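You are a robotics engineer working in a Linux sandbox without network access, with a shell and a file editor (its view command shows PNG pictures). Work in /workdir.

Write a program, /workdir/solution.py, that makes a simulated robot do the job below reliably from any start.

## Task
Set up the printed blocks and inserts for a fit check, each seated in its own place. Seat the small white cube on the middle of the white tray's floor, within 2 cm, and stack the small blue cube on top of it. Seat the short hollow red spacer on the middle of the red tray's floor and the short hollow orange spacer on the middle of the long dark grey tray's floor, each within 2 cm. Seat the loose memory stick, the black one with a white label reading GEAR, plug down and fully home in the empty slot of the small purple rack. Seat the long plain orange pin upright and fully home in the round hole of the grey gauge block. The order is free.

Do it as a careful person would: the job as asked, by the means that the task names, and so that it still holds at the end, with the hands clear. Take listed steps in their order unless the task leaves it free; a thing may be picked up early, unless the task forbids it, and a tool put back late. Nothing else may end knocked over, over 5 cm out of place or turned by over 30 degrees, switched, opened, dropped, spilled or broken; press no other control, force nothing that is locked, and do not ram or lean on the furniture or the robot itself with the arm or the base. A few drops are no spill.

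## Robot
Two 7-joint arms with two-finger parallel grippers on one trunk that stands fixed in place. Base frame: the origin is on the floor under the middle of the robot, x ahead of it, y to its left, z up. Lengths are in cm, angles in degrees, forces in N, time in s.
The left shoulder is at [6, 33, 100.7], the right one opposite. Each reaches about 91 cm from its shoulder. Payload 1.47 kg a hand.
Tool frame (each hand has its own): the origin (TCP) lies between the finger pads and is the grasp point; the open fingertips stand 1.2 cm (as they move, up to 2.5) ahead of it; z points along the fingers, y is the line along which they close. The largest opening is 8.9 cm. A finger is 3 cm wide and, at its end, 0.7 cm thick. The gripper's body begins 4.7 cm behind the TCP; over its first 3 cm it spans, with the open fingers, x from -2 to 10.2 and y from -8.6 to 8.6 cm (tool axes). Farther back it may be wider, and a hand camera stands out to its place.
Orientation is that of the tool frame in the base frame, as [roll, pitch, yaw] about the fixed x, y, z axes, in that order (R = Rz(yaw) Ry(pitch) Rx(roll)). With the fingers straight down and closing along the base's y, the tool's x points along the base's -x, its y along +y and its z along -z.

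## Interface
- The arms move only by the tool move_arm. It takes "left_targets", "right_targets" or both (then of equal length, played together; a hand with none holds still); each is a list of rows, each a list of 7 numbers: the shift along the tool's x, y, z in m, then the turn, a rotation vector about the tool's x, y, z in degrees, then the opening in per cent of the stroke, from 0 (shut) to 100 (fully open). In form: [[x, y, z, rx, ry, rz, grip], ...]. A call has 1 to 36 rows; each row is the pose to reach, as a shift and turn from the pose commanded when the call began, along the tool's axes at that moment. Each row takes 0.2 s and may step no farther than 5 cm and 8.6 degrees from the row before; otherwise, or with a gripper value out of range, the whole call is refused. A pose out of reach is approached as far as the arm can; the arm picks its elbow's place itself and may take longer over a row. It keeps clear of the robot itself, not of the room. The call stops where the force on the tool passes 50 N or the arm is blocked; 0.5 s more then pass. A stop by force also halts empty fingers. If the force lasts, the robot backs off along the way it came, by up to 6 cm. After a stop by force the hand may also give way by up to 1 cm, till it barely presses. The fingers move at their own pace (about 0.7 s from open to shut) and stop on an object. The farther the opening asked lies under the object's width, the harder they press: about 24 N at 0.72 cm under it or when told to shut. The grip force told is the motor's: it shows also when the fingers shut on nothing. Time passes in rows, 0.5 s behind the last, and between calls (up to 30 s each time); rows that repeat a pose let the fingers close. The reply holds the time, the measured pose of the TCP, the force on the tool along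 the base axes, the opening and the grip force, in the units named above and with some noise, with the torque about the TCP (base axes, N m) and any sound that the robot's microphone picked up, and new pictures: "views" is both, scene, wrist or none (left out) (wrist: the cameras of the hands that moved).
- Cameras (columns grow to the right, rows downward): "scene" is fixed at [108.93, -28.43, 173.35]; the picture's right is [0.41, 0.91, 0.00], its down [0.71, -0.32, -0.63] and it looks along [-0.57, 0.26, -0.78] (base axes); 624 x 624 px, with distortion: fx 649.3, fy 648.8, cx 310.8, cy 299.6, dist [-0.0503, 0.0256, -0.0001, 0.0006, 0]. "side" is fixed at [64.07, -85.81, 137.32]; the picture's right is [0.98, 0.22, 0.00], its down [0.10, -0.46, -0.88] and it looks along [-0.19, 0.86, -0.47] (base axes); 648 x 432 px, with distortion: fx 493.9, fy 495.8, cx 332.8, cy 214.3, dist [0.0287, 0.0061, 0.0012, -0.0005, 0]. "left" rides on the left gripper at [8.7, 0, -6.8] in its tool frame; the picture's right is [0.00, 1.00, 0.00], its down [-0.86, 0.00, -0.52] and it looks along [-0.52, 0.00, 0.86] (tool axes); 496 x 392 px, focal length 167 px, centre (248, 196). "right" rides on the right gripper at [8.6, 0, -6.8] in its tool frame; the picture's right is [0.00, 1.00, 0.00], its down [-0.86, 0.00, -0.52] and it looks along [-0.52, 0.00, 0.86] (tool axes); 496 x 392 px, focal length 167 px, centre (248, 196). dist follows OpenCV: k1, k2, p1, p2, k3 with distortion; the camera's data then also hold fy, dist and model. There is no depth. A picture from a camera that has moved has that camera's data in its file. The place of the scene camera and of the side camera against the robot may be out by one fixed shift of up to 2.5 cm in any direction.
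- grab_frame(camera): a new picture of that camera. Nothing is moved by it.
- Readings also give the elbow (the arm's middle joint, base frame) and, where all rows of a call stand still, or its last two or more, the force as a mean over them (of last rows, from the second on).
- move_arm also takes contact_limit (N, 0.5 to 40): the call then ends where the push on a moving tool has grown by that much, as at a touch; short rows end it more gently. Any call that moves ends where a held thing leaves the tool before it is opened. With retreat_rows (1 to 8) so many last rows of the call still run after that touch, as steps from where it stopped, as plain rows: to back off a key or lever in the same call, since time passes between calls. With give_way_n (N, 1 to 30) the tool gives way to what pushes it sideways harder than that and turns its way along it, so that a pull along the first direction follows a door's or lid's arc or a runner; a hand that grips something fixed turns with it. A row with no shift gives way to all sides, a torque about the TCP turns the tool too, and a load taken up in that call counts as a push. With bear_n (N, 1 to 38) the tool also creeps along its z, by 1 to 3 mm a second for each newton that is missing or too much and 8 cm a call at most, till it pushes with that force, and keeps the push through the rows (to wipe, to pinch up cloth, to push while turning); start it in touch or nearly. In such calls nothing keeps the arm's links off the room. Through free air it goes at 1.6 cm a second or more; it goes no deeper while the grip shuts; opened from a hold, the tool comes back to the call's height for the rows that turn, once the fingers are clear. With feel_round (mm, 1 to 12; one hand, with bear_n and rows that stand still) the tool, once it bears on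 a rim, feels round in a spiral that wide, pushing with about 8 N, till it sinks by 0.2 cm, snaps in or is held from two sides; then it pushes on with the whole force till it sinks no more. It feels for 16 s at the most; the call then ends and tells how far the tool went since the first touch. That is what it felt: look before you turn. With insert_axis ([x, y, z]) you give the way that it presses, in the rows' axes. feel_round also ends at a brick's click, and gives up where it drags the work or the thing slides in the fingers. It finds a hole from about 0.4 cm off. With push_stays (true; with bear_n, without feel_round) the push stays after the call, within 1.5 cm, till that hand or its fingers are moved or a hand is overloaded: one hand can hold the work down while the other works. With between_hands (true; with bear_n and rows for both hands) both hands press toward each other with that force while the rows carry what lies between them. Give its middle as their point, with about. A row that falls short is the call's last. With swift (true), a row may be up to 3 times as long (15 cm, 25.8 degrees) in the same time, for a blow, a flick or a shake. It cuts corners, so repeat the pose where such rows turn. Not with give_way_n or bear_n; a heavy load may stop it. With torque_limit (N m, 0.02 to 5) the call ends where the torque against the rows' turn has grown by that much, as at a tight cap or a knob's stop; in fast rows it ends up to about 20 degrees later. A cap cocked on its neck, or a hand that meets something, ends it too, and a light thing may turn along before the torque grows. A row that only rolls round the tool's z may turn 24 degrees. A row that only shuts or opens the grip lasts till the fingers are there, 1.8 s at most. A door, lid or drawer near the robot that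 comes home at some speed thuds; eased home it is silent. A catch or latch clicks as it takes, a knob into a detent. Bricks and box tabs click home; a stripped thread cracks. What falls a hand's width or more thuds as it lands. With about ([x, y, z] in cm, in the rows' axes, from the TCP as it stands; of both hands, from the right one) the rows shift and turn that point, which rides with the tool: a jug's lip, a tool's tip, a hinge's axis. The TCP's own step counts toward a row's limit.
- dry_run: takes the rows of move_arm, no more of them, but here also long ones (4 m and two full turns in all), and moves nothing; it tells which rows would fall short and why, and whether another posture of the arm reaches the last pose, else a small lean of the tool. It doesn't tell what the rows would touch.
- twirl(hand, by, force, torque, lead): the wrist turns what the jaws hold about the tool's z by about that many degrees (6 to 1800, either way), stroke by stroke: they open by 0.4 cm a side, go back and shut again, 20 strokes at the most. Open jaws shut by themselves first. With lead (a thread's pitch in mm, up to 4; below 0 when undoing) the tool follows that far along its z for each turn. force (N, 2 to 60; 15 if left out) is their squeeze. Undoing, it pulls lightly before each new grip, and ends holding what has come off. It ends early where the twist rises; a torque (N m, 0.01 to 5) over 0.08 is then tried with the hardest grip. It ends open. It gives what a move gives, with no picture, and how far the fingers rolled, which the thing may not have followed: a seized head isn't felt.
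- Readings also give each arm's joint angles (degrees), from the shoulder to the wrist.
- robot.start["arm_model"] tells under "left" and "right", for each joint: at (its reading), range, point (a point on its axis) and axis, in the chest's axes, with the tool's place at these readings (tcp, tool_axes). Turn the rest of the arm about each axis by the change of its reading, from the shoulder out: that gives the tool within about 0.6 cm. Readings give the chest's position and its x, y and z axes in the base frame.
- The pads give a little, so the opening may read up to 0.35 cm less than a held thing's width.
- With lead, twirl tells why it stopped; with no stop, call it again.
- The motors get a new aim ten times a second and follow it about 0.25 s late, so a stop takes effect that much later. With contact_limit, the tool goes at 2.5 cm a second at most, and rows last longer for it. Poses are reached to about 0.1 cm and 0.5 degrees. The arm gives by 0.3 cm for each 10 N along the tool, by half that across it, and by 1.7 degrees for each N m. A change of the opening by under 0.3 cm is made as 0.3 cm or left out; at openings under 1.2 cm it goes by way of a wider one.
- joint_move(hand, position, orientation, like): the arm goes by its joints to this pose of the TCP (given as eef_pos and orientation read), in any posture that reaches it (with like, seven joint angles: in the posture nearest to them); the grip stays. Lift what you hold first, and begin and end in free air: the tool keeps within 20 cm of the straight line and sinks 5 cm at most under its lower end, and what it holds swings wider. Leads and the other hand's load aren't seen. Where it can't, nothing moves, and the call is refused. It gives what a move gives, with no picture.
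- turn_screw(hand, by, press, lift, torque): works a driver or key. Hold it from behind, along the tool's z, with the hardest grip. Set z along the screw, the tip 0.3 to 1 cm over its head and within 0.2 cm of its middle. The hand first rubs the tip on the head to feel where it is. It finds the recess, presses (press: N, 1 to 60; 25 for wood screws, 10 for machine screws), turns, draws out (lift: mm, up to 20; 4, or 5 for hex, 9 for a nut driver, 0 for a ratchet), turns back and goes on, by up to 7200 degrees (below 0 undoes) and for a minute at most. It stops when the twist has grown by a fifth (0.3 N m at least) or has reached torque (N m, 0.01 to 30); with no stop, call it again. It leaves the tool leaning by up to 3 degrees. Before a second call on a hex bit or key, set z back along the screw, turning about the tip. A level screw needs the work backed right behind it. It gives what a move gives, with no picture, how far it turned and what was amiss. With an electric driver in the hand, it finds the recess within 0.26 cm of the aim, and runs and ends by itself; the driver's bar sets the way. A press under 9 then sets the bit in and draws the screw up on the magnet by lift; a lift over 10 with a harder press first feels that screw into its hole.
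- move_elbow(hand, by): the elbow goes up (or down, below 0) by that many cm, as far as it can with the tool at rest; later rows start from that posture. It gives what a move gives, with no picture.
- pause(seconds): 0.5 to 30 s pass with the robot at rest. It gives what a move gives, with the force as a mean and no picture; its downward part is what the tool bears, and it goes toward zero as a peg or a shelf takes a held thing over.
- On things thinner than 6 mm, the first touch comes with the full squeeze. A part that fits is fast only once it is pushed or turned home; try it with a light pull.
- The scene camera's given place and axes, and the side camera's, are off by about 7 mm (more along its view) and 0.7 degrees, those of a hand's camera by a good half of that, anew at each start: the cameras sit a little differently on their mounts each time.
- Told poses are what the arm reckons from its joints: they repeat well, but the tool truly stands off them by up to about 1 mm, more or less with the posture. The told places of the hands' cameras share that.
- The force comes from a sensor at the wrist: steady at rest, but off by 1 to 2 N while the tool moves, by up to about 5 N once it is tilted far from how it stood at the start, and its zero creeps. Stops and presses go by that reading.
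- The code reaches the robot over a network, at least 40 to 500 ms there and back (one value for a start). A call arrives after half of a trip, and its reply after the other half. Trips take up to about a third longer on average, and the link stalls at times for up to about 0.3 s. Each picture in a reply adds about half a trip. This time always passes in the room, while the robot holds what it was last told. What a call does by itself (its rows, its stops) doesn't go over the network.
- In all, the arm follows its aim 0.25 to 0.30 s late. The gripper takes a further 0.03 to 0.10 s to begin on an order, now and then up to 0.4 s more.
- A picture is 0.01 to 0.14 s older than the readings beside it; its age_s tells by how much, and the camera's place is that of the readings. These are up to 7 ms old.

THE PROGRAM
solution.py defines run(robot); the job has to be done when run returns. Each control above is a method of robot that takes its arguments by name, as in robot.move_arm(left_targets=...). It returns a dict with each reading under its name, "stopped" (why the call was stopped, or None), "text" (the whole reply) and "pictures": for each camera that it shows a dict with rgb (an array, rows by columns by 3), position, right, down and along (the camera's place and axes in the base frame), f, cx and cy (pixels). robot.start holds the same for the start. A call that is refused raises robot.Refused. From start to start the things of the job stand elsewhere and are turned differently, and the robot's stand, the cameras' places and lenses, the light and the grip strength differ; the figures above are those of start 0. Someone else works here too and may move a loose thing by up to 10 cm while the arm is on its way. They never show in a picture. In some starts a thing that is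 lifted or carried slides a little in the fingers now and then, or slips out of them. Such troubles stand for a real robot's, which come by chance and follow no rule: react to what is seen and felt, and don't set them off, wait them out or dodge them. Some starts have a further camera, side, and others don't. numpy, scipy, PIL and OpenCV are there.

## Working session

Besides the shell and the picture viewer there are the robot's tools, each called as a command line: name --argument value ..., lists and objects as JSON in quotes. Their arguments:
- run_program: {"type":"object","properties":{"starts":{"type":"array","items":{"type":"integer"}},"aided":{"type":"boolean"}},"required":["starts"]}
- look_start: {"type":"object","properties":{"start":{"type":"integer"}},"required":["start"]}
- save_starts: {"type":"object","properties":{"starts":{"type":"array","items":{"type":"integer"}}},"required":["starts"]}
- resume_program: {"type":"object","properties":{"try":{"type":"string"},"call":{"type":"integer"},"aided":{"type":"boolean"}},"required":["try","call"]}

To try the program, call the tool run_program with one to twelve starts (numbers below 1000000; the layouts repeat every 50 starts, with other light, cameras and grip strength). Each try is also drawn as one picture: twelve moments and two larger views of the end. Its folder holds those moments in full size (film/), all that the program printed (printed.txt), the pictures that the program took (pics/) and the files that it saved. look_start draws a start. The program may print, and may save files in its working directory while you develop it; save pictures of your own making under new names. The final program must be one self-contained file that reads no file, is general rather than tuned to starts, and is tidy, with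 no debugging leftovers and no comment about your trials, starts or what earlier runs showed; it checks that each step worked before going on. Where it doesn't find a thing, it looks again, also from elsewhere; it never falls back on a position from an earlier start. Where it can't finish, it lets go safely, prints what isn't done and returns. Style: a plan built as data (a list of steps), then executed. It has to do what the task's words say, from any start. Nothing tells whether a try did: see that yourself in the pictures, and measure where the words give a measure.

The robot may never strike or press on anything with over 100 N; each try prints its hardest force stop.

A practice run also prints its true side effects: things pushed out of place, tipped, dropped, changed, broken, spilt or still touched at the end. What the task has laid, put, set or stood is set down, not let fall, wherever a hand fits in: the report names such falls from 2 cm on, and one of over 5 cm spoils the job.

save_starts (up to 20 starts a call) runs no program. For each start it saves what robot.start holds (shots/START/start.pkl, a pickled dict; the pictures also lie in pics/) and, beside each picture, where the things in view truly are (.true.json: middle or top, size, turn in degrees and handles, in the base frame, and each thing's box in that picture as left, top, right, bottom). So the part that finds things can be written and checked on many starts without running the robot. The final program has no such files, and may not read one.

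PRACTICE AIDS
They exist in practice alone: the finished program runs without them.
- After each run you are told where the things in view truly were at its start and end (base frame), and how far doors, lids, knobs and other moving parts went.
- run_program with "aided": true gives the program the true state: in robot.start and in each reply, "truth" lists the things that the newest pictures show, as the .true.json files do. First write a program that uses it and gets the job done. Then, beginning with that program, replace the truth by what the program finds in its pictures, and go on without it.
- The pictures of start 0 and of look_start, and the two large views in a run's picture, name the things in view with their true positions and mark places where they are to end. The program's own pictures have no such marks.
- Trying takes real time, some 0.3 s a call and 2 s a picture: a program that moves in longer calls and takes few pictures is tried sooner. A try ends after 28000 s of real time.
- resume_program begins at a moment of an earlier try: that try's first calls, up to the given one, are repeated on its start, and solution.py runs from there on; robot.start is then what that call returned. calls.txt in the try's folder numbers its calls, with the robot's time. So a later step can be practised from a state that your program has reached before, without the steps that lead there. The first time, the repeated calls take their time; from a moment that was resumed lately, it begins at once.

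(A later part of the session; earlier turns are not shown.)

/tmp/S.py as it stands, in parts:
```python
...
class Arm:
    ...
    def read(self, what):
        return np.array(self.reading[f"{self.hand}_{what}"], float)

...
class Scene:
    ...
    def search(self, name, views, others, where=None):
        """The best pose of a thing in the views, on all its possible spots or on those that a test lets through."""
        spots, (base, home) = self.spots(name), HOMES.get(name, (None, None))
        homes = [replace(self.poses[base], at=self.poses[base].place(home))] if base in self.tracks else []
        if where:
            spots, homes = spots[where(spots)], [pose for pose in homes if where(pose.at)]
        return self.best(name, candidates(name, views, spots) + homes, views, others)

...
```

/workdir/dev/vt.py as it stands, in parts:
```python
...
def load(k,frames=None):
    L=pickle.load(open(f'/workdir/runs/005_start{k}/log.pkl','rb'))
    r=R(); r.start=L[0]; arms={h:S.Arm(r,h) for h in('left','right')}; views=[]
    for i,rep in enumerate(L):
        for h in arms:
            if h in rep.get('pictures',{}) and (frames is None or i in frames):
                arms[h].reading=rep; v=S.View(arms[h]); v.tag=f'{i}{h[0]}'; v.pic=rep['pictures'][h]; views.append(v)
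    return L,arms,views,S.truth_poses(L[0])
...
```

View /workdir/g.png

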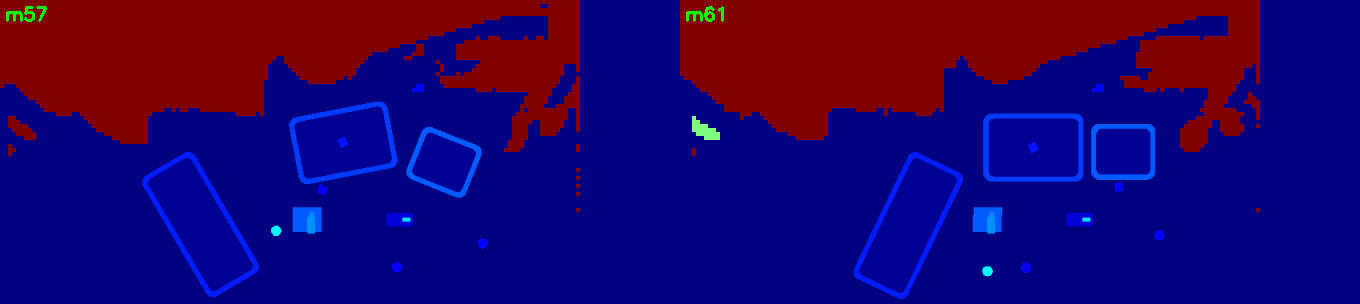

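```bash
cd /workdir; python3 - <<'EOF'
import pickle,numpy as np,re,glob
np.set_printoptions(precision=0,suppress=True,linewidth=200)
L=pickle.load(open('runs/010_start59/log.pkl','rb'))
for h in('left','right'): print(h,L[0][2]['arm_model'][h]['range'])
for i in range(96,125):
    n,kw,r=L[i]; h=[k for k in kw if 'targets' in k][0][:-8] if n!='joint_move' else kw['hand']
    if n=='dry_run': print(i,'dry',h,len(kw[h+'_targets']),[str(v)[:60] for k,v in r.items() if 'short' in k])
    else: print(i,n[:5],h,np.array(r[h+'_eef_pos']),np.array(r[h+'_orientation']),np.array(r[h+'_joint angles']))
for d in sorted(glob.glob('runs/010_*')):
    T=open(d+'/trace.txt').read(); m=re.search(r'(\d+) take stick (\w+) (.*)',T)
    if not m: continue
    b=re.search(r'(\d+) bring .*hand (\(.*\))',T[m.end():]); L=pickle.load(open(d+'/log.pkl','rb')); h=m[2]
    print(d[9:],h,m[3][:32],np.array(L[int(m[1])-1][2][h+'_joint angles']),b[2],np.array(L[int(b[1])-1][2][h+'_joint angles']))
EOF
grep -n "moved" <(python3 dev/timeline.py runs/010_start59)
```

```text
left [[-175.0, 175.0], [-116.0, 118.0], [-175.0, 175.0], [-3.0, 181.0], [-175.0, 175.0], [-95.0, 178.0], [-175.0, 175.0]]
right [[-175.0, 175.0], [-116.0, 118.0], [-175.0, 175.0], [-3.0, 181.0], [-175.0, 175.0], [-95.0, 178.0], [-175.0, 175.0]]
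96 move_ left [ 47.  34. 100.] [-180.  -30.   13.] [-16. -34.  16. 152.   6.  32.   9.]
97 move_ left [ 47.  34. 100.] [-180.  -30.   13.] [-16. -34.  16. 152.   6.  32.   9.]
98 dry left 11 ['row 10, 11 (row 10: joint 7 at its end (1 is at the shoulder']
99 dry left 11 ['row 10, 11 (row 10: joint 7 at its end (1 is at the shoulder']
100 dry left 11 ['row 10, 11 (row 10: joint 7 at its end (1 is at the shoulder']
101 move_ left [ 27.  52. 120.] [-180.  -10.    0.] [-16. -41. -17. 113.  -6.  97. -31.]
102 dry right 12 []
103 dry left 12 ['row 11, 12 (row 11: joint 7 at its end (1 is at the shoulder']
104 dry left 12 ["row 11, 12 (row 11: the arm would meet the robot's body; sho"]
105 dry left 12 ['row 11, 12 (row 11: joint 7 at its end (1 is at the shoulder']
106 dry right 12 []
107 move_ right [ 47.   2. 103.] [-180.  -50.   -0.] [-32. -33.  74. 132. -12.  23.  60.]
108 move_ right [ 47.   2. 103.] [-180.  -50.   -0.] [-32. -33.  74. 132. -12.  22.  60.]
109 move_ right [ 27. -52. 120.] [-180.  -10.    0.] [  4. -45. -25. 112. -15. 100. -21.]
110 dry left 12 ['row 11, 12 (row 11: joint 7 at its end (1 is at the shoulder']
111 dry left 12 ["row 11, 12 (row 11: the arm would meet the robot's body; sho"]
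112 dry left 12 ['row 11, 12 (row 11: joint 7 at its end (1 is at the shoulder']
113 dry right 12 []
114 move_ right [ 47.   2. 103.] [180. -50.   0.] [-31. -32.  74. 132. -14.  22.  62.]
115 move_ right [ 47.   2. 103.] [180. -50.   0.] [-31. -32.  74. 132. -14.  22.  62.]
116 move_ right [ 27. -52. 120.] [-180.  -10.    0.] [  4. -46. -26. 112. -15. 100. -20.]
117 dry left 12 ['row 11, 12 (row 11: joint 7 at its end (1 is at the shoulder']
118 dry left 12 ["row 11, 12 (row 11: the arm would meet the robot's body; sho"]
119 dry left 12 ['row 11, 12 (row 11: joint 7 at its end (1 is at the shoulder']
120 dry right 12 []
121 move_ right [ 47.   2. 103.] [179. -50.   0.] [-32. -31.  74. 132. -16.  23.  63.]
122 move_ right [ 47.   2. 103.] [179. -50.   0.] [-32. -31.  74. 132. -16.  22.  63.]
123 move_ right [ 27. -52. 120.] [180. -10.   0.] [  6. -46. -26. 112. -16. 100. -19.]
124 dry left 12 ['row 11, 12 (row 11: joint 7 at its end (1 is at the shoulder']
start100 left (46.84 2.01 96.56 h0 l50) open 4 [-40. -59.  84. 139.  55.  21.  12.] (47.41 -18.31 95.34 h-180 l-40) [ -74.  -36.  122.   97.   -6.   40. -116.]
start101 left (46.81 7.04 96.53 h-0 l50) open  [-31. -41.  74. 150.  22.   8.  30.] (47.42 -13.28 95.31 h-180 l-40) [ 20.  20.  43. 104. -62.  56. -86.]
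start102 left (46.83 6.99 96.44 h0 l50) open 4 [-34. -46.  78. 148.  37.  10.  19.] (47.41 -13.34 95.28 h-180 l-40) [ 13.  23.  53. 103. -66.  59. -84.]
start57 left (46.85 7.05 96.46 h-0 l50) open  [-32. -42.  75. 149.  26.   8.  27.] (47.45 -13.27 95.28 h-180 l-40) [ 18.  21.  45. 104. -63.  56. -86.]
start58 right (41.80 2.03 96.19 h-0 l55) open  [-28. -50.  81. 143.   7.  14.  57.] (47.40 -18.27 95.23 h0 l-35) [-19.  29.  45.  85.  -5. 106.  27.]
start59 left (48.33 1.97 96.47 h0 l30) open 4 [-40. -20.  78. 129.   1.  32.  41.] (39.70 0.40 92.98 h0 l30) [-20. -29.  70. 140.   9.  32.  45.]
start60 left (46.87 7.02 96.51 h-0 l50) open  [-108.   16.  150.  143.  -81.   38.  103.] (47.47 -13.31 95.32 h-180 l-40) [  1.  34.  72. 102. -77.  70. -82.]
start61 left (46.83 7.05 96.36 h-0 l50) open  [-37. -57.  81. 145.  63.  18.   0.] (47.42 -13.28 95.27 h-180 l-40) [ -70.  -27.  118.  108.  -16.   35. -113.]
start62 left (51.86 7.01 96.42 h-0 l50) open  [-46. -35.  81. 144.  13.   3.  33.] (52.44 -13.30 95.26 h-180 l-40) [ 16.  27.  45.  97. -66.  56. -90.]
start63 left (51.82 12.09 96.18 h-0 l50) open [-42. -33.  77. 148.  31.  -1.  13.] (52.42 -8.25 95.17 h-180 l-40) [  8.  19.  46. 107. -63.  50. -90.]
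```

```bash
cd /workdir && wc -l parts/*.py && cat parts/a_geometry.py parts/b_arm.py
```

```text
  254 parts/a_geometry.py
  126 parts/b_arm.py
  196 parts/c_scene.py
   52 parts/c_truth.py
  400 parts/c_vision.py
  502 parts/d_job.py
 1530 total
"""Sets up the printed blocks and inserts for a fit check.

Lengths are in cm and angles in degrees. Places are in the base frame unless a name says otherwise.
"""
from contextlib import suppress
from dataclasses import dataclass, replace
from functools import cache, cached_property
from typing import Callable

import cv2
import numpy as np
from scipy import ndimage
from scipy.spatial.transform import Rotation


class Mishap(Exception):
    """Something did not go as planned, and the step has to be begun again."""


# ------------------------------------------------------------------------------------------ poses

UP = np.array([0.0, 0.0, 1.0])


def wrap(angle, period=360):
    return (angle + period / 2) % period - period / 2


def level(heading):
    """The level unit vector with this heading."""
    return np.array([np.cos(np.radians(heading)), np.sin(np.radians(heading)), 0.0])


@dataclass(frozen=True, eq=False)
class Pose:
    """Where a thing or a hand is. Its own y axis is always level.

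    At lean 0 its z axis points up and its x axis along the heading. Leaning swings its foot (a hand's
    fingers) toward the heading, so at lean 90 it lies flat. A hand's camera is on its +x side.
    """
    at: np.ndarray
    heading: float = 0.0
    lean: float = 0.0

    @cached_property
    def axes(self):
        ahead, side = level(self.heading), level(self.heading + 90)
        cos, sin = np.cos(np.radians(self.lean)), np.sin(np.radians(self.lean))
        return np.column_stack([cos * ahead + sin * UP, side, cos * UP - sin * ahead])

    @property
    def lying(self):
        return bool(abs(self.lean) > 45)

    def place(self, points):
        """Takes points from this pose's own axes into the base frame."""
        return self.at + np.asarray(points, float) @ self.axes.T

    def local(self, points):
        return (np.asarray(points, float) - self.at) @ self.axes

    def moved(self, shift):
        return replace(self, at=self.at + shift)

    def raised(self, height):
        return self.moved([0, 0, height])

    def way_to(self, other, step, turn):
        """Evenly spaced poses up to the other one, at most step and turn apart."""
        shift, swing, tip = other.at - self.at, other.heading - self.heading, other.lean - self.lean
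        count = max(1, int(np.ceil(max(np.linalg.norm(shift) / step, np.hypot(swing, tip) / turn))))
        return [Pose(self.at + t * shift, self.heading + t * swing, self.lean + t * tip)
                for t in np.arange(1, count + 1) / count]

    def carried(self, hold):
        """The pose of a thing that this hand has in that hold (its pose in the hand's own axes)."""
        return Pose(self.place(hold.at), self.heading, self.lean + hold.lean)

    def carrier(self, hold):
        """The pose of the hand that has this thing in that hold."""
        hand = replace(self, lean=self.lean - hold.lean)
        return hand.moved(-hand.axes @ hold.at)


# ----------------------------------------------------------------------------------------- things

def outline(length, width, radius=0.0, corner_points=5):
    """The corners, anticlockwise, of a rectangle whose corners are rounded with this radius."""
    turns = np.linspace(0, 90, corner_points) if radius else [0]
    signs = [(1, 1), (-1, 1), (-1, -1), (1, -1)]
    return np.array([np.multiply(sign, [length / 2 - radius, width / 2 - radius]) + radius * level(90 * k + turn)[:2]
                     for k, sign in enumerate(signs) for turn in turns])


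def circle(diameter):
    return np.array([diameter / 2 * level(turn)[:2] for turn in range(0, 360, 15)])


@dataclass(frozen=True, eq=False)
class Prism:
    """A convex part of a thing, in the thing's own axes."""
    ring: np.ndarray
    bottom: float
    top: float
    colour: str
    hollow: np.ndarray = None       # the ring of a hole or a tray's inside
    floor: float = None             # how high a tray's inside lies

    @cached_property
    def corners(self):
        return np.array([[x, y, z] for z in (self.bottom, self.top) for x, y in self.ring])


@dataclass(frozen=True, eq=False)
class Kind:
    """The make of a thing. Its own origin is its middle, and its z axis points up when it stands."""
    size: tuple
    parts: tuple
    period: float                   # it looks the same after a turn by this much; 0 if it is round
    leans: tuple = (0,)             # the ways it can rest
    bare: float = None              # how much of its foot the fingers leave free; None if it is not to be lifted

    def half_height(self, lean):
        return self.size[2 if abs(lean) < 45 else 0] / 2

    @cached_property
    def corners(self):
        return np.vstack([part.corners for part in self.parts])


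def cube(colour):
    return Kind((2, 2, 2), (Prism(outline(2, 2), -1, 1, colour),), period=90, bare=0.3)


def rod(colour, height, bare, hollow=None):
    part = Prism(circle(2.4), -height / 2, height / 2, colour, hollow)
    return Kind((2.4, 2.4, height), (part,), period=0, leans=(0, 90), bare=bare)


def tray(colour, width, length, height):
    inside = outline(width - 1.4, length - 1.4, 1.2)
    part = Prism(outline(width, length, 1.9), -height / 2, height / 2, colour, inside, TRAY_FLOOR - height / 2)
    return Kind((width, length, height), (part,), period=180)


TRAY_FLOOR = 0.35
SLOT = np.array([0, 1.7])           # the rack's empty slot; the other stick stands opposite
KINDS = {
    "white tray": tray("white", 16.85, 24.85, 3.0),
    "red tray": tray("red", 13.85, 15.85, 3.5),
    "dark tray": tray("dark", 14.85, 34.85, 2.5),
    "gauge": Kind((6, 7, 3.5), (Prism(outline(6, 7), -1.75, 1.75, "grey", circle(2.5)),), period=180),
    "rack": Kind((3.2, 6.4, 1.4), (Prism(outline(3.2, 6.4), -0.7, 0.7, "purple", outline(0.7, 1.5) + SLOT),
                                   Prism(outline(0.8, 1.8) - SLOT, 0.9, 4.9, "white")), period=360),
    "pin": rod("orange", 6, bare=3.5),
    "stick": Kind((0.8, 1.8, 5.2), (Prism(outline(0.8, 1.8), -1.4, 2.6, "black"),
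                                    Prism(outline(0.45, 1.2), -2.6, -1.4, "steel")), period=180, leans=(90,), bare=2.0),
    "white cube": cube("white"),
    "blue cube": cube("blue"),
    "red spacer": rod("red", 2, bare=0.3, hollow=circle(1.0)),
    "orange spacer": rod("orange", 2, bare=0.3, hollow=circle(1.0)),
}
# Where a thing's middle is when it is home in a hole, in the axes of what has the hole.
HOMES = {"stick": ("rack", (*SLOT, 2.3)), "pin": ("gauge", (0, 0, 1.75))}


# -------------------------------------------------------------------------- the hand and its room

OPEN = 8.88
FINGER_TIP = 2.5                    # how far the tips stand ahead of the TCP unless they are wide open
FINGER_HALF_WIDTH = 1.5
CAMERA = np.array([8.7, 0, 6.8])    # in the hand's own axes


def hand_boxes(opening):
    """Boxes round the hand, as low and high corners in its own axes."""
    gap = opening / 2
    tip = -np.interp(opening, [4.5, OPEN], [FINGER_TIP, 1.2])
    finger = [((-1.5, gap, tip), (1.5, gap + 0.7, tip + 1.3)),
              ((-1.5, gap, tip + 1.3), (1.5, gap + 1.0, tip + 3.6)),
              ((-1.7, gap, tip + 3.6), (1.7, gap + 2.6, 3.5)),
              ((-2.0, 1.0, 3.5), (2.0, gap + 4.5, 8.5))]
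    mirrored = [((x0, -y1, z0), (x1, -y0, z1)) for (x0, y0, z0), (x1, y1, z1) in finger]
    body = [((-2.7, -5.5, 4.4), (2.7, 5.5, 8.0)), ((-4.1, -5.5, 8.0), (4.1, 5.5, 28.0)),
            ((-6.2, -1.9, 7.8), (-3.5, 1.9, 12.3)), ((7.3, -1.8, 6.0), (11.6, 1.8, 10.0)),
            ((3.7, -1.8, 8.0), (9.5, 1.8, 12.8))]
    return np.array(finger + mirrored + body)


def skin(low, high, spacing):
    """Points all over the faces of a box."""
    ticks = [np.linspace(a, b, 1 + int(np.ceil((b - a) / spacing))) for a, b in zip(low, high)]
    points = np.stack(np.meshgrid(*ticks), -1).reshape(-1, 3)
    return points[((points == low) | (points == high)).any(1)]


@cache
def hand_points(opening):
    return np.vstack([skin(low, high, 0.5 if low[2] < 0 else 1.2) for low, high in hand_boxes(opening)])


CELL = 0.2                          # the maps of the bench have cells of this size
MAP_ORIGIN = np.array([15.0, -85.0])
MAP_SHAPE = (450, 850)


def cells(points):
    index = np.clip(np.rint((points[..., :2] - MAP_ORIGIN) / CELL).astype(int), 0, np.subtract(MAP_SHAPE, 1))
    return index[..., 0], index[..., 1]


def fill(picture, points, value):
    """Sets the cells of a map that lie under a convex body."""
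    hull = cv2.convexHull(np.float32((points[:, :2] - MAP_ORIGIN)[:, ::-1] / CELL))
    cv2.fillConvexPoly(picture, np.int32(np.rint(hull * 16)), float(value), shift=4)


def height_map(ground, poses):
    """The ground with these things standing on it."""
    heights = ground.copy()
    for name, pose in poses.items():
        for part in KINDS[name].parts:
            own, corners = np.zeros_like(heights), pose.place(part.corners)
            fill(own, corners, corners[:, 2].max())
            if part.floor is not None:
                floor = pose.place([[x, y, part.floor] for x, y in part.hollow - 0.6 * np.sign(part.hollow)])
                fill(own, floor, floor[0, 2])
            np.maximum(heights, own, out=heights)
    return heights


def disc(radius):
    return cv2.getStructuringElement(cv2.MORPH_ELLIPSE, (2 * round(radius / CELL) + 1,) * 2)


class Terrain:
    """Tells how much room there is round points above a height map."""
    MARGINS = (2.0, 1.0, 0.6, 0.2)

    def __init__(self, heights):
        self.heights = heights
        self.widened = [cv2.dilate(heights, disc(margin)) for margin in self.MARGINS]

    def room(self, points):
        """How far the points could be moved sideways without touching; 0 if they are not clear."""
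        under = cells(points)
        return next((margin for margin, heights in zip(self.MARGINS, self.widened)
                     if (points[:, 2] > heights[under]).all()), 0)

    def lift_needed(self, points):
        """How far the points have to go up to be well clear of everything."""
        return (self.widened[0][cells(points)] + 1.5 - points[:, 2]).max()


# ------------------------------------------------------------------------------------------- arms

class Arm:
    """One arm. Every move is laid out from the measured pose, and checked."""
    FLIP = np.diag([1.0, -1.0, -1.0])       # from a hand's own axes to the tool's
    MOST_ROWS = 36
    WRIST_BACK, WRIST_ASIDE, STRETCH = 24.7, 7.6, 63.0

    def __init__(self, robot, hand):
        self.robot, self.hand, self.reading = robot, hand, robot.start
        self.shoulder = np.add(robot.start["chest position"],
                               robot.start["arm_model"][hand]["point"][0] @ np.array(robot.start["chest axes"]))
        self.side = np.sign(self.shoulder[1])
        camera = robot.start["pictures"][hand]
        self.mount = np.array([camera[key] for key in ("right", "down", "along")]) @ (camera["position"] - self.read("eef_pos"))
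        self.mount_error = np.zeros(6)      # the camera's true shift and turn against its told place, in its own axes
        self.opening, self.easy_posture = OPEN, None
        self.heading = self.bearing(self.read("eef_pos"))
        self.heading = self.pose.heading

    def read(self, what):
        return np.array(self.reading[f"{self.hand}_{what}"], float)

    @property
    def tool_axes(self):
        return Rotation.from_euler("xyz", self.read("orientation"), degrees=True).as_matrix()

    @property
    def pose(self):
        _, side, up = (self.tool_axes @ self.FLIP).T
        heading = self.heading + wrap(np.degrees(np.arctan2(-side[0], side[1])) - self.heading)
        return Pose(self.read("eef_pos"), heading, np.degrees(np.arctan2(-up @ level(heading), up[2])))

    def bearing(self, at):
        return np.degrees(np.arctan2(at[1] - self.shoulder[1], at[0] - self.shoulder[0]))

    def unwound(self, pose):
        """The same pose, with the heading that the wrist reaches without a full turn."""
        bearing = self.bearing(pose.at)
        return replace(pose, heading=bearing + wrap(pose.heading - bearing))

    def strain(self, pose):
        """How awkward a pose is for this arm; infinite if it is out of reach."""
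        x, y, z = pose.local(self.shoulder)
        stretch = np.hypot(np.hypot(x, y) - self.WRIST_ASIDE, z - self.WRIST_BACK)
        if stretch > self.STRETCH:
            return np.inf
        twist = wrap(pose.heading - self.bearing(pose.at))
        return (twist / 70) ** 2 + (max(stretch - 55, 0) / 4) ** 2 + (max(25 - stretch, 0) / 4) ** 2

    def rows(self, poses):
        at, axes = self.read("eef_pos"), self.tool_axes
        turns = Rotation.from_matrix([axes.T @ pose.axes @ self.FLIP for pose in poses]).as_rotvec(degrees=True)
        return [[*map(float, (pose.at - at) @ axes / 100), *map(float, turn), self.grip_percent]
                for pose, turn in zip(poses, turns)]

    @property
    def grip_percent(self):
        return float(100 * self.opening / OPEN)

    def can_follow(self, stops):
        stops = [self.pose, *stops]
        poses = [pose for a, b in zip(stops, stops[1:]) for pose in a.way_to(b, 25, 40)] or stops
        try:
            reply = self.robot.dry_run(**{f"{self.hand}_targets": self.rows(poses[:self.MOST_ROWS])})
        except self.robot.Refused:
            return False
        return not any("fall short" in key for key in reply)

    def send(self, rows, **options):
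        try:
            self.reading = self.robot.move_arm(**{f"{self.hand}_targets": rows}, **options)
        except self.robot.Refused as refusal:
            raise Mishap(f"a move was refused: {refusal}") from None
        self.heading = self.pose.heading
        return self.reading["stopped"]

    def follow(self, poses, **options):
        """Goes through the poses; returns why it stopped early, or None."""
        for first in range(0, len(poses), self.MOST_ROWS):
            batch = poses[first:first + self.MOST_ROWS]
            self.heading = (self.heading + batch[-1].heading) / 2
            if stopped := self.send(self.rows(batch), **options):
                return stopped
        if len(self.pose.way_to(poses[-1], 1, 3)) > 1:
            raise Mishap(f"the {self.hand} hand fell short of its pose")
        return None

    def move(self, pose, step=3.0):
        if stopped := self.follow(self.pose.way_to(pose, step, 7)):
            raise Mishap(stopped)

    def rise(self, height):
        self.move(self.pose.raised(height), step=1.0)

    def lower(self, pose, past=0.0, slow=1.0, force=3.5):
        """Goes down to a pose and so far past it, slowly at the end; returns how high over it a touch came, or None."""
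        near = pose.raised(min(slow, self.pose.at[2] - pose.at[2]))
        stopped = self.follow(self.pose.way_to(near, 0.5, 3) + near.way_to(pose.raised(-past), 0.08, 3), contact_limit=force)
        return self.pose.at[2] - pose.at[2] if stopped else None

    def stand(self, rows=1, **options):
        return self.send([[0.0] * 6 + [self.grip_percent]] * rows, **options)

    def grip(self, opening):
        self.opening = opening
        self.stand()

    def holds(self, name):
        return self.opening == 0 and abs(self.read("grip_width") - KINDS[name].size[1] + 0.1) < 0.35

    def look(self):
        self.stand(views="wrist")
        return View(self)

    def untangle(self):
        """At rest in free air: goes back to the posture that the arm had there the first time, if it has drifted."""
        angles = self.read("joint angles")
        if self.easy_posture is None:
            self.easy_posture = angles
        if np.abs(angles - self.easy_posture).max() > 35:
            with suppress(self.robot.Refused):
                self.reading = self.robot.joint_move(hand=self.hand, position=self.read("eef_pos").tolist(), like=self.easy_posture.tolist(),
                                                     orientation=self.read("orientation").tolist())
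```

```bash
cd /workdir && cat parts/c_vision.py
```

```text
# --------------------------------------------------------------------------------------- pictures

# Colours against the bench's, as ranges of lightness, chroma (both logarithmic) and hue.
COLOURS = {
    "bench": ((-0.45, 0.12), (0, 0.03), None),
    "white": ((0.12, 1), (0, 0.2), None),
    "steel": ((-0.3, 1), (0, 0.2), None),
    "grey": ((-0.45, 0), (0.1, 0.2), None),
    "dark": ((-1.2, -0.45), (0, 0.2), None),
    "black": ((-4, -0.4), (0, 0.2), None),
    "hole": ((-4, -0.7), (0, 3), None),
    "red": ((-1.2, 0.3), (0.45, 3), (-8, 10)),
    "orange": ((-0.7, 0.5), (0.4, 3), (19, 38)),
    "blue": ((-0.8, 0.6), (0.45, 3), (-172, -150)),
    "purple": ((-1.4, -0.1), (0.3, 0.7), (-58, -22)),
}
DIRECTIONS = 8                      # edges are sorted into so many directions


@dataclass(frozen=True)
class Edges:
    """Points along the edges of a thing, in its own axes."""
    points: np.ndarray
    tangents: np.ndarray
    normals: np.ndarray             # of the two faces that meet at each point
    smooth: np.ndarray              # the side of a round part, which is an edge only in outline
    part: np.ndarray

    def showing(self, eye):
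        """Which points face an eye that is given in the thing's own axes."""
        facing = np.einsum("nfk,...k->...nf", self.normals, eye) > np.einsum("nfk,nk->nf", self.normals, self.points)
        return facing.any(-1) & ~(self.smooth & facing.all(-1))


@cache
def edges_of(name, spacing=None):
    kind, found = KINDS[name], []
    spacing = spacing or max(0.3, max(kind.size) / 30)
    for index, part in enumerate(kind.parts):
        for ring in [part.ring] + [part.hollow] * (part.hollow is not None):
            tops = np.column_stack([ring, np.full(len(ring), part.top)])
            sides = np.cross(np.roll(tops, -1, 0) - tops, UP)
            sides /= np.linalg.norm(sides, axis=1, keepdims=True)
            drop = (part.bottom - part.top) * UP
            for k, (a, b) in enumerate(zip(tops, np.roll(tops, -1, 0))):
                lines = [(a, b, (UP, sides[k] if ring is part.ring else UP), False)]
                if ring is part.ring and part.floor is None:
                    lines += [(a + drop, b + drop, (-UP, sides[k]), False), (a, a + drop, (sides[k - 1], sides[k]), len(ring) > 4)]
                for first, last, normals, smooth in lines:
                    length = np.linalg.norm(last - first)
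                    count = max(round(length / spacing), k % max(1, round(spacing / length)) == 0)
                    found += [(first + (last - first) * (t + 0.5) / count, (last - first) / length, normals, smooth, index)
                              for t in range(count)]
    return Edges(*map(np.array, zip(*found)))


@dataclass(frozen=True)
class Patch:
    """Points on one face of a thing, in its own axes."""
    points: np.ndarray
    normal: np.ndarray
    colour: str
    part: int


@cache
def patches_of(name):
    patches = []
    for index, part in enumerate(KINDS[name].parts):
        middle, corners = part.ring.mean(0), part.ring[::len(part.ring) // 4]
        height = part.top if part.floor is None else part.floor
        patches.append(Patch(np.array([[*(middle + 0.65 * (corner - middle)), height] for corner in corners]), UP, part.colour, index))
        if part.floor is not None:
            continue
        if part.hollow is not None:
            patches.append(Patch(np.array([[*part.hollow.mean(0), part.top]]), UP, "hole", index))
        for turn in range(0, 360, 90) if part.colour != "white" else ():
            normal, aside = level(turn), level(turn + 90)
            out, wide = (((part.ring - middle) @ way[:2]).max() for way in (normal, aside))
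            shifts = (-0.75 * wide, 0.75 * wide) if len(part.ring) == 4 else (0,)
            points = [out * normal + shift * aside + [*middle, part.bottom + t * (part.top - part.bottom)]
                      for shift in shifts for t in (0.15, 0.5, 0.85)]
            patches.append(Patch(np.array(points), normal, part.colour, index))
    return patches


def blocked(pose, boxes, points, eye):
    """Which points are hidden from the eye by boxes that are given in a pose's own axes."""
    start = pose.local(points)
    way = pose.local(eye) - start + 1e-9
    hidden = np.zeros(points.shape[:-1], bool)
    for low, high in boxes:
        a, b = (low - start) / way, (high - start) / way
        hidden |= np.minimum(a, b).max(-1).clip(0.01) < np.maximum(a, b).min(-1).clip(None, 1)
    return hidden


def bounds(part, margin):
    return part.corners.min(0) - [margin, margin, 0], part.corners.max(0) + [margin, margin, 0]


def within(values, limits, softness):
    return np.clip(1 - np.maximum(limits[0] - values, values - limits[1]) / softness, 0, 1)


class View:
    """A picture from a hand's camera."""

    def __init__(self, arm):
        picture = arm.reading["pictures"][arm.hand]
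        self.arm, self.hand, self.opening = arm, arm.pose, float(arm.read("grip_width"))
        self.told_axes = np.array([picture[key] for key in ("right", "down", "along")], float)
        self.told_at = self.hand.at + arm.mount @ self.told_axes
        self.focal, self.centre = picture["f"], np.array([picture["cx"], picture["cy"]]) - 0.5
        self.slack = np.zeros(3)    # how far the hand truly stood off its reading
        self.rgb = cv2.GaussianBlur(np.float32(picture["rgb"]), (0, 0), 0.6)
        self.bench_colour, self.maps = np.full(3, 170.0), {}
        self.open_to_sight = np.zeros(self.rgb.shape[:2], np.uint8)
        self.open_to_sight[4:-4, 4:-4] = 1
        margin = 0.1 if arm.mount_error.any() else 0.7
        for low, high in hand_boxes(self.opening)[:9]:
            self.paint(self.open_to_sight, self.hand.place(skin(low - margin, high + margin, 3)), 0)

    @property
    def at(self):
        return self.told_at + self.arm.mount_error[:3] @ self.told_axes + self.slack

    @property
    def axes(self):
        return cv2.Rodrigues(self.arm.mount_error[3:])[0].T @ self.told_axes

    def project(self, points):
        local = (points - self.at) @ self.axes.T
        return np.where(local[..., 2:] > 0.1, self.centre + self.focal * local[..., :2] / np.maximum(local[..., 2:], 0.1), -1e4)

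    def nearness(self, points):
        return (25 / np.linalg.norm(points - self.at, axis=-1)) ** 3

    def overlooks(self, points):
        """Which points it shows from close above."""
        sights = self.at - points
        return self.shows(points) & (np.linalg.norm(sights, axis=-1) < np.minimum(40, 2 * sights[..., 2]))

    def paint(self, picture, points, value):
        """Sets the pixels that a convex body covers."""
        pixels = self.project(points)
        if len(pixels := pixels[pixels[:, 0] > -1e4]):
            cv2.fillConvexPoly(picture, cv2.convexHull(np.int32(np.rint(pixels))), value)

    def index(self, pixels):
        columns, rows = np.moveaxis(np.rint(pixels).astype(int), -1, 0)
        return rows.clip(0, self.rgb.shape[0] - 1), columns.clip(0, self.rgb.shape[1] - 1)

    def shows(self, points):
        """Which points are inside the picture and not behind the hand."""
        return self.open_to_sight[self.index(self.project(points))] > 0

    def balance(self, bench_points):
        """Takes the colour at these points as the bench's."""
        bench_points = bench_points[self.shows(bench_points)]
        if len(bench_points) > 20:
            self.bench_colour, self.maps = np.median(self.rgb[self.index(self.project(bench_points))], axis=0), {}

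    def colour_map(self, colour):
        """How well each pixel matches a colour, from 0 to 1."""
        if colour not in self.maps:
            red, green, blue = np.moveaxis(np.log((self.rgb + 10) / np.float32(self.bench_colour + 10)), -1, 0)
            a, b = red - (green + blue) / 2, 0.866 * (green - blue)
            light = np.maximum(np.maximum(red, green), blue)
            if colour == "white":       # which in a shadow is only lighter than what is round it
                light += cv2.medianBlur(np.uint8(-200 * light.clip(-0.6, 0)), 51) / np.float32(200)
            lightness, chroma, hue = COLOURS[colour]
            match = within(light, lightness, 0.25) * within(np.hypot(a, b), chroma, 0.08)
            self.maps[colour] = match * within(np.degrees(np.arctan2(b, a)), hue, 8) if hue else match
        return self.maps[colour]

    def bench_map(self):
        """Which pixels have the bench's colour and are as smooth as it is."""
        plain, grey = self.colour_map("bench") > 0.5, self.rgb.mean(2) / np.float32(self.bench_colour.mean())
        roughness = cv2.GaussianBlur(np.hypot(*(cv2.Sobel(grey, -1, *order, scale=1 / 8) for order in ((1, 0), (0, 1)))), (0, 0), 1.2)
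        smooth = roughness < 0.012 + 2 * np.median(roughness[plain])
        return cv2.dilate(cv2.morphologyEx(np.uint8(plain & smooth), cv2.MORPH_OPEN, np.ones((5, 5))), np.ones((5, 5))) & plain

    def edge_map(self, tolerance):
        """For each direction and pixel, how clear an edge there is within so many pixels, from 0 to 1."""
        if tolerance not in self.maps:
            across, down = (cv2.Sobel(self.rgb, -1, *order, scale=1 / 8 / self.bench_colour.mean()) for order in ((1, 0), (0, 1)))
            slopes = np.array([np.linalg.norm(across * np.cos(angle) + down * np.sin(angle), axis=2)
                               for angle in np.float32(np.arange(DIRECTIONS) * np.pi / DIRECTIONS)])
            aligned = slopes * (slopes > 0.85 * slopes.max(0))
            kernel = cv2.getStructuringElement(cv2.MORPH_ELLIPSE, (2 * tolerance + 1,) * 2)
            self.maps[tolerance] = np.array([cv2.dilate(slope ** 2 / (slope ** 2 + 0.04 ** 2), kernel) for slope in aligned])
        return self.maps[tolerance]

    def colour_evidence(self, patches, ats, axes):
        """For many poses of a thing at once: the summed colour matches, and how many points showed."""
        total = count = 0
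        for patch in patches:
            where = self.index(self.project(ats[:, None] + patch.points @ axes.transpose(0, 2, 1)))
            total = total + (self.colour_map(patch.colour)[where] * self.open_to_sight[where]).sum(1)
            count = count + self.open_to_sight[where].sum(1)
        return np.array([total, count]) * self.nearness(ats)

    def edge_evidence(self, edges, ats, axes, tolerance):
        """For many poses of a thing at once: the summed edge matches, and how many points showed."""
        points = ats[:, None] + edges.points @ axes.transpose(0, 2, 1)
        pixels = self.project(points)
        along = self.project(points + 0.1 * edges.tangents @ axes.transpose(0, 2, 1)) - pixels
        direction = np.rint(np.arctan2(along[..., 0], -along[..., 1]) * DIRECTIONS / np.pi).astype(int) % DIRECTIONS
        where = self.index(pixels)
        seen = edges.showing(np.einsum("nk,nkj->nj", self.at - ats, axes)) * self.open_to_sight[where]
        return np.array([(self.edge_map(tolerance)[(direction, *where)] * seen).sum(1), seen.sum(1)]) * self.nearness(ats)

    def unhidden(self, name, pose, features, others):
        """Which points of a thing's edges or patch are hidden neither by its other parts nor by other things."""
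        points = pose.place(features.points)
        seen = self.shows(points)
        for index, part in enumerate(KINDS[name].parts):
            seen &= (features.part == index) | ~blocked(pose, [bounds(part, 0.05)], points, self.at)
        for other, there in others.items():
            if other != name:
                seen &= ~blocked(there, [bounds(part, 0.15) for part in KINDS[other].parts if part.floor is None], points, self.at)
        return seen

    def colour_match(self, name, pose, others):
        """How well the colours of a thing show, each on the face where it shows best."""
        matches, eye = {}, pose.local(self.at)
        for patch in patches_of(name):
            toward = eye - patch.points[0]
            if toward @ patch.normal > 0.2 * np.linalg.norm(toward) and (seen := self.unhidden(name, pose, patch, others)).mean() > 0.4:
                match = self.colour_map(patch.colour)[self.index(self.project(pose.place(patch.points[seen])))].mean()
                matches[patch.colour] = max(match, matches.get(patch.colour, 0))
        return np.mean(list(matches.values()) or [0.7])

    def sight(self, name, pose, others, reach):
        """Looks for the true edges of a thing, up to so many pixels to both sides of where the pose has them."""
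        edges = edges_of(name)
        points, facing = pose.place(edges.points), edges.showing(pose.local(self.at))
        seen = facing & self.unhidden(name, pose, edges, others)
        share = seen.sum() / facing.sum()
        pixels = self.project(points)
        along = self.project(points + 0.1 * edges.tangents @ pose.axes.T) - pixels
        length = np.linalg.norm(along, axis=1)
        seen &= length > 0.02 * self.focal / np.linalg.norm(pose.at - self.at)
        if seen.sum() < 10 or share < 0.25:
            return None
        pixels, along = pixels[seen], along[seen] / length[seen, None]
        normals, offsets = along[:, ::-1] * [1, -1], np.arange(-reach - 1, reach + 1.1, 0.5)
        lines = pixels[:, None] + offsets[:, None] * normals[:, None]
        left, centre, right = (cv2.remap(self.rgb, np.float32(lines + side * along[:, None]), None, cv2.INTER_LINEAR) / self.bench_colour.mean()
                               for side in (-1, 0, 1))
        profile = (left + centre + right) / 3
        slope = np.linalg.norm(profile[:, 2:] - profile[:, :-2], axis=2)
        before, middle, after, offsets = slope[:, :-2], slope[:, 1:-1], slope[:, 2:], offsets[2:-2]
        askew = np.linalg.norm(right - left, axis=2)[:, 2:-2]
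        faint = 0.015 + 0.025 * profile[:, 2:-2].mean(2).clip(0, 1)
        strength = middle ** 2 / (middle ** 2 + askew ** 2 + faint ** 2) * (middle >= before) * (middle > after)
        best = np.arange(len(pixels)), (np.sqrt(middle) * strength * np.exp(-0.5 * (offsets / reach) ** 2)).argmax(1)
        fine = 0.25 * (after - before)[best] / np.maximum((2 * middle - before - after)[best], 1e-6)
        found = pixels + (offsets[best[1]] + fine.clip(-0.5, 0.5))[:, None] * normals
        return Sighting(self, edges.points[seen], found, normals, strength[best], share)


@dataclass(frozen=True)
class Sighting:
    """The edges of a thing as one view shows them."""
    view: View
    points: np.ndarray
    pixels: np.ndarray
    normals: np.ndarray
    strength: np.ndarray
    share: float                    # how much of the thing is not hidden

    def misfit(self, pose):
        return ((self.view.project(pose.place(self.points)) - self.pixels) * self.normals).sum(1)

    def agreement(self, pose):
        return self.strength * np.exp(-0.5 * self.misfit(pose) ** 2)

    def linearised(self, pose, spread):
        """The weighted misfits, and how they grow with a shift and turn of the thing and of the camera."""
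        view, points = self.view, pose.place(self.points)
        local = (points - view.at) @ view.axes.T
        depth = np.maximum(local[:, 2:], 0.1)
        slope = view.focal / depth * np.hstack([self.normals, -(self.normals * local[:, :2]).sum(1, keepdims=True) / depth])
        in_base, misfit = slope @ view.axes, self.misfit(pose)
        weight = self.strength / np.sqrt(1 + (misfit / spread) ** 2)
        by_thing = np.hstack([in_base, np.cross(points - pose.at, in_base)])
        by_camera = -np.hstack([slope, np.cross(local, slope)])
        return misfit * weight, by_thing * weight[:, None], by_camera * weight[:, None]


# ---------------------------------------------------------------------------------- finding things

def fitted(name, pose, views, others, doubt):
    """Draws a pose onto the edges in the views; returns it with the sightings.

    The doubt is how far it may be off ahead, sideways, upward, in heading and in lean.
    """
    ahead, side, none = level(pose.heading), level(pose.heading + 90), np.zeros(3)
    degree, turns = np.radians(1), KINDS[name].period or pose.lying
    ways = np.array([[*ahead, *none], [*side, *none], [*UP, *none], [*none, *(UP * degree * bool(turns))], [*none, *(-side * degree)]]).T * doubt
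    start, change, sightings = pose, np.zeros(5), []
    for reach in (4, 3, 2, 1.5, 1.5):
        sightings = [sighting for view in views if (sighting := view.sight(name, pose, others, reach))]
        for _ in range(2):
            normal, pull = np.eye(5), change.copy()
            for sighting in sightings:
                misfit, by_thing, _ = sighting.linearised(pose, reach / 3)
                normal += (by_thing @ ways).T @ (by_thing @ ways)
                pull += (by_thing @ ways).T @ misfit
            change = change - np.linalg.solve(normal, pull)
            pose = Pose(start.at + (ways @ change)[:3], start.heading + change[3] * doubt[3], start.lean + change[4] * doubt[4])
    return pose, sightings


def likeness(name, pose, sightings, others):
    """How well the edges and colours that show bear out a pose, from 0 to 1. Near views count most."""
    scores = [sighting.agreement(pose).mean() * sighting.view.colour_match(name, pose, others) for sighting in sightings]
    weights = [len(sighting.points) * min(sighting.view.nearness(pose.at), 0.7) for sighting in sightings]
    return np.average(scores, weights=weights) if sightings else 0


def candidates(name, views, spots, count=8):
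    """The poses in which a thing could be resting on one of these spots, best first."""
    kind, found = KINDS[name], []
    tolerance = 1 if max(kind.size) < 10 else 2
    for lean in kind.leans:
        period = (360 if kind.period else 180) if lean else kind.period
        headings = np.arange(0, period or 1, np.clip(70 / max(kind.size), 3, 15))
        turns = np.array([Pose(None, heading, lean).axes for heading in headings])
        ats = spots + [0, 0, kind.half_height(lean)]
        upper = [patch for patch in patches_of(name) if turns[0][2] @ patch.normal > 0.9]
        near = np.zeros(len(ats), bool)
        for view in views:
            where = view.index(view.project(ats + [0, 0, kind.half_height(lean)]))
            near |= cv2.dilate(view.colour_map(kind.parts[0].colour), np.ones((13, 13)))[where] * view.open_to_sight[where] > 0.7
        which, turn = (grid.ravel() for grid in np.meshgrid(np.flatnonzero(near), np.arange(len(headings))))
        colour = np.zeros(len(which))
        for batch in np.array_split(np.arange(len(which)), 1 + len(which) // 50000):
            total, seen = sum(view.colour_evidence(upper, ats[which[batch]], turns[turn[batch]]) for view in views)
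            colour[batch] = total / (seen + 0.3)
        keep = np.argsort(-colour)[:min(30000, np.sum(colour > 0.35))]
        for spacing, most in ((max(kind.size) / 1.5, 2000), (max(kind.size) / 8, 300)):
            total, seen = sum(view.edge_evidence(edges_of(name, spacing), ats[which[keep]], turns[turn[keep]], tolerance) for view in views)
            score = colour[keep] * total / (seen + 1.5)
            keep, score = keep[np.argsort(-score)[:most]], -np.sort(-score)[:most]
        found += [(value, Pose(ats[which[k]], headings[turn[k]], lean)) for value, k in zip(score, keep)]
    distinct = []
    for _, pose in sorted(found, key=lambda entry: -entry[0]):
        if len(distinct) < count and not any(alike(kind, pose, other, 0.9, 25) for other in distinct):
            distinct.append(pose)
    return distinct


def alike(kind, pose, other, distance, angle):
    period = (360 if kind.period else 180) if pose.lying else kind.period
    return (np.linalg.norm(pose.at - other.at) < distance and abs(pose.lean - other.lean) < angle
            and (period == 0 or abs(wrap(pose.heading - other.heading, period)) < angle))


@dataclass(eq=False)
class Track:
    """A thing for as long as it rests in one place."""
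    name: str
    pose: Pose
    sightings: list


def adjust(tracks, arms, spread):
    """One step toward the poses, camera mounts and bench height that fit all sightings; returns the bench's rise."""
    views = list({sighting.view: None for track in tracks for sighting in track.sightings})
    doubts = {"bench": [3.0]}
    doubts.update({arm: [0.4] * 3 + [0.008] * 3 for arm in arms})
    doubts.update({view: [0.04] * 3 for view in views})
    doubts.update({track: [3.0, 3.0, 0.5] for track in tracks})
    ends = np.cumsum([len(doubt) for doubt in doubts.values()])
    columns = {key: np.arange(end - len(doubt), end) for (key, doubt), end in zip(doubts.items(), ends)}
    stiffness = np.concatenate(list(doubts.values())) ** -2.0
    normal, pull = np.diag(stiffness), np.zeros(len(stiffness))
    for key, value in [(arm, arm.mount_error) for arm in arms] + [(view, view.slack) for view in views]:
        pull[columns[key]] = value * stiffness[columns[key]]
    for track in tracks:
        for sighting in track.sightings:
            misfit, by_thing, by_camera = sighting.linearised(track.pose, spread)
            used = np.concatenate([columns[key] for key in (track, "bench", sighting.view.arm, sighting.view)])
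            slopes = np.hstack([by_thing[:, [0, 1, 5, 2]], by_camera, -by_thing[:, :3]])
            normal[np.ix_(used, used)] += slopes.T @ slopes
            pull[used] += slopes.T @ misfit
    change = -np.linalg.solve(normal, pull)
    for arm in arms:
        arm.mount_error = arm.mount_error + change[columns[arm]]
    for view in views:
        view.slack = view.slack + change[columns[view]]
    for track in tracks:
        x, y, turn = change[columns[track]]
        track.pose = Pose(track.pose.at + [x, y, change[0]], track.pose.heading + np.degrees(turn), track.pose.lean)
    return change[0]
```

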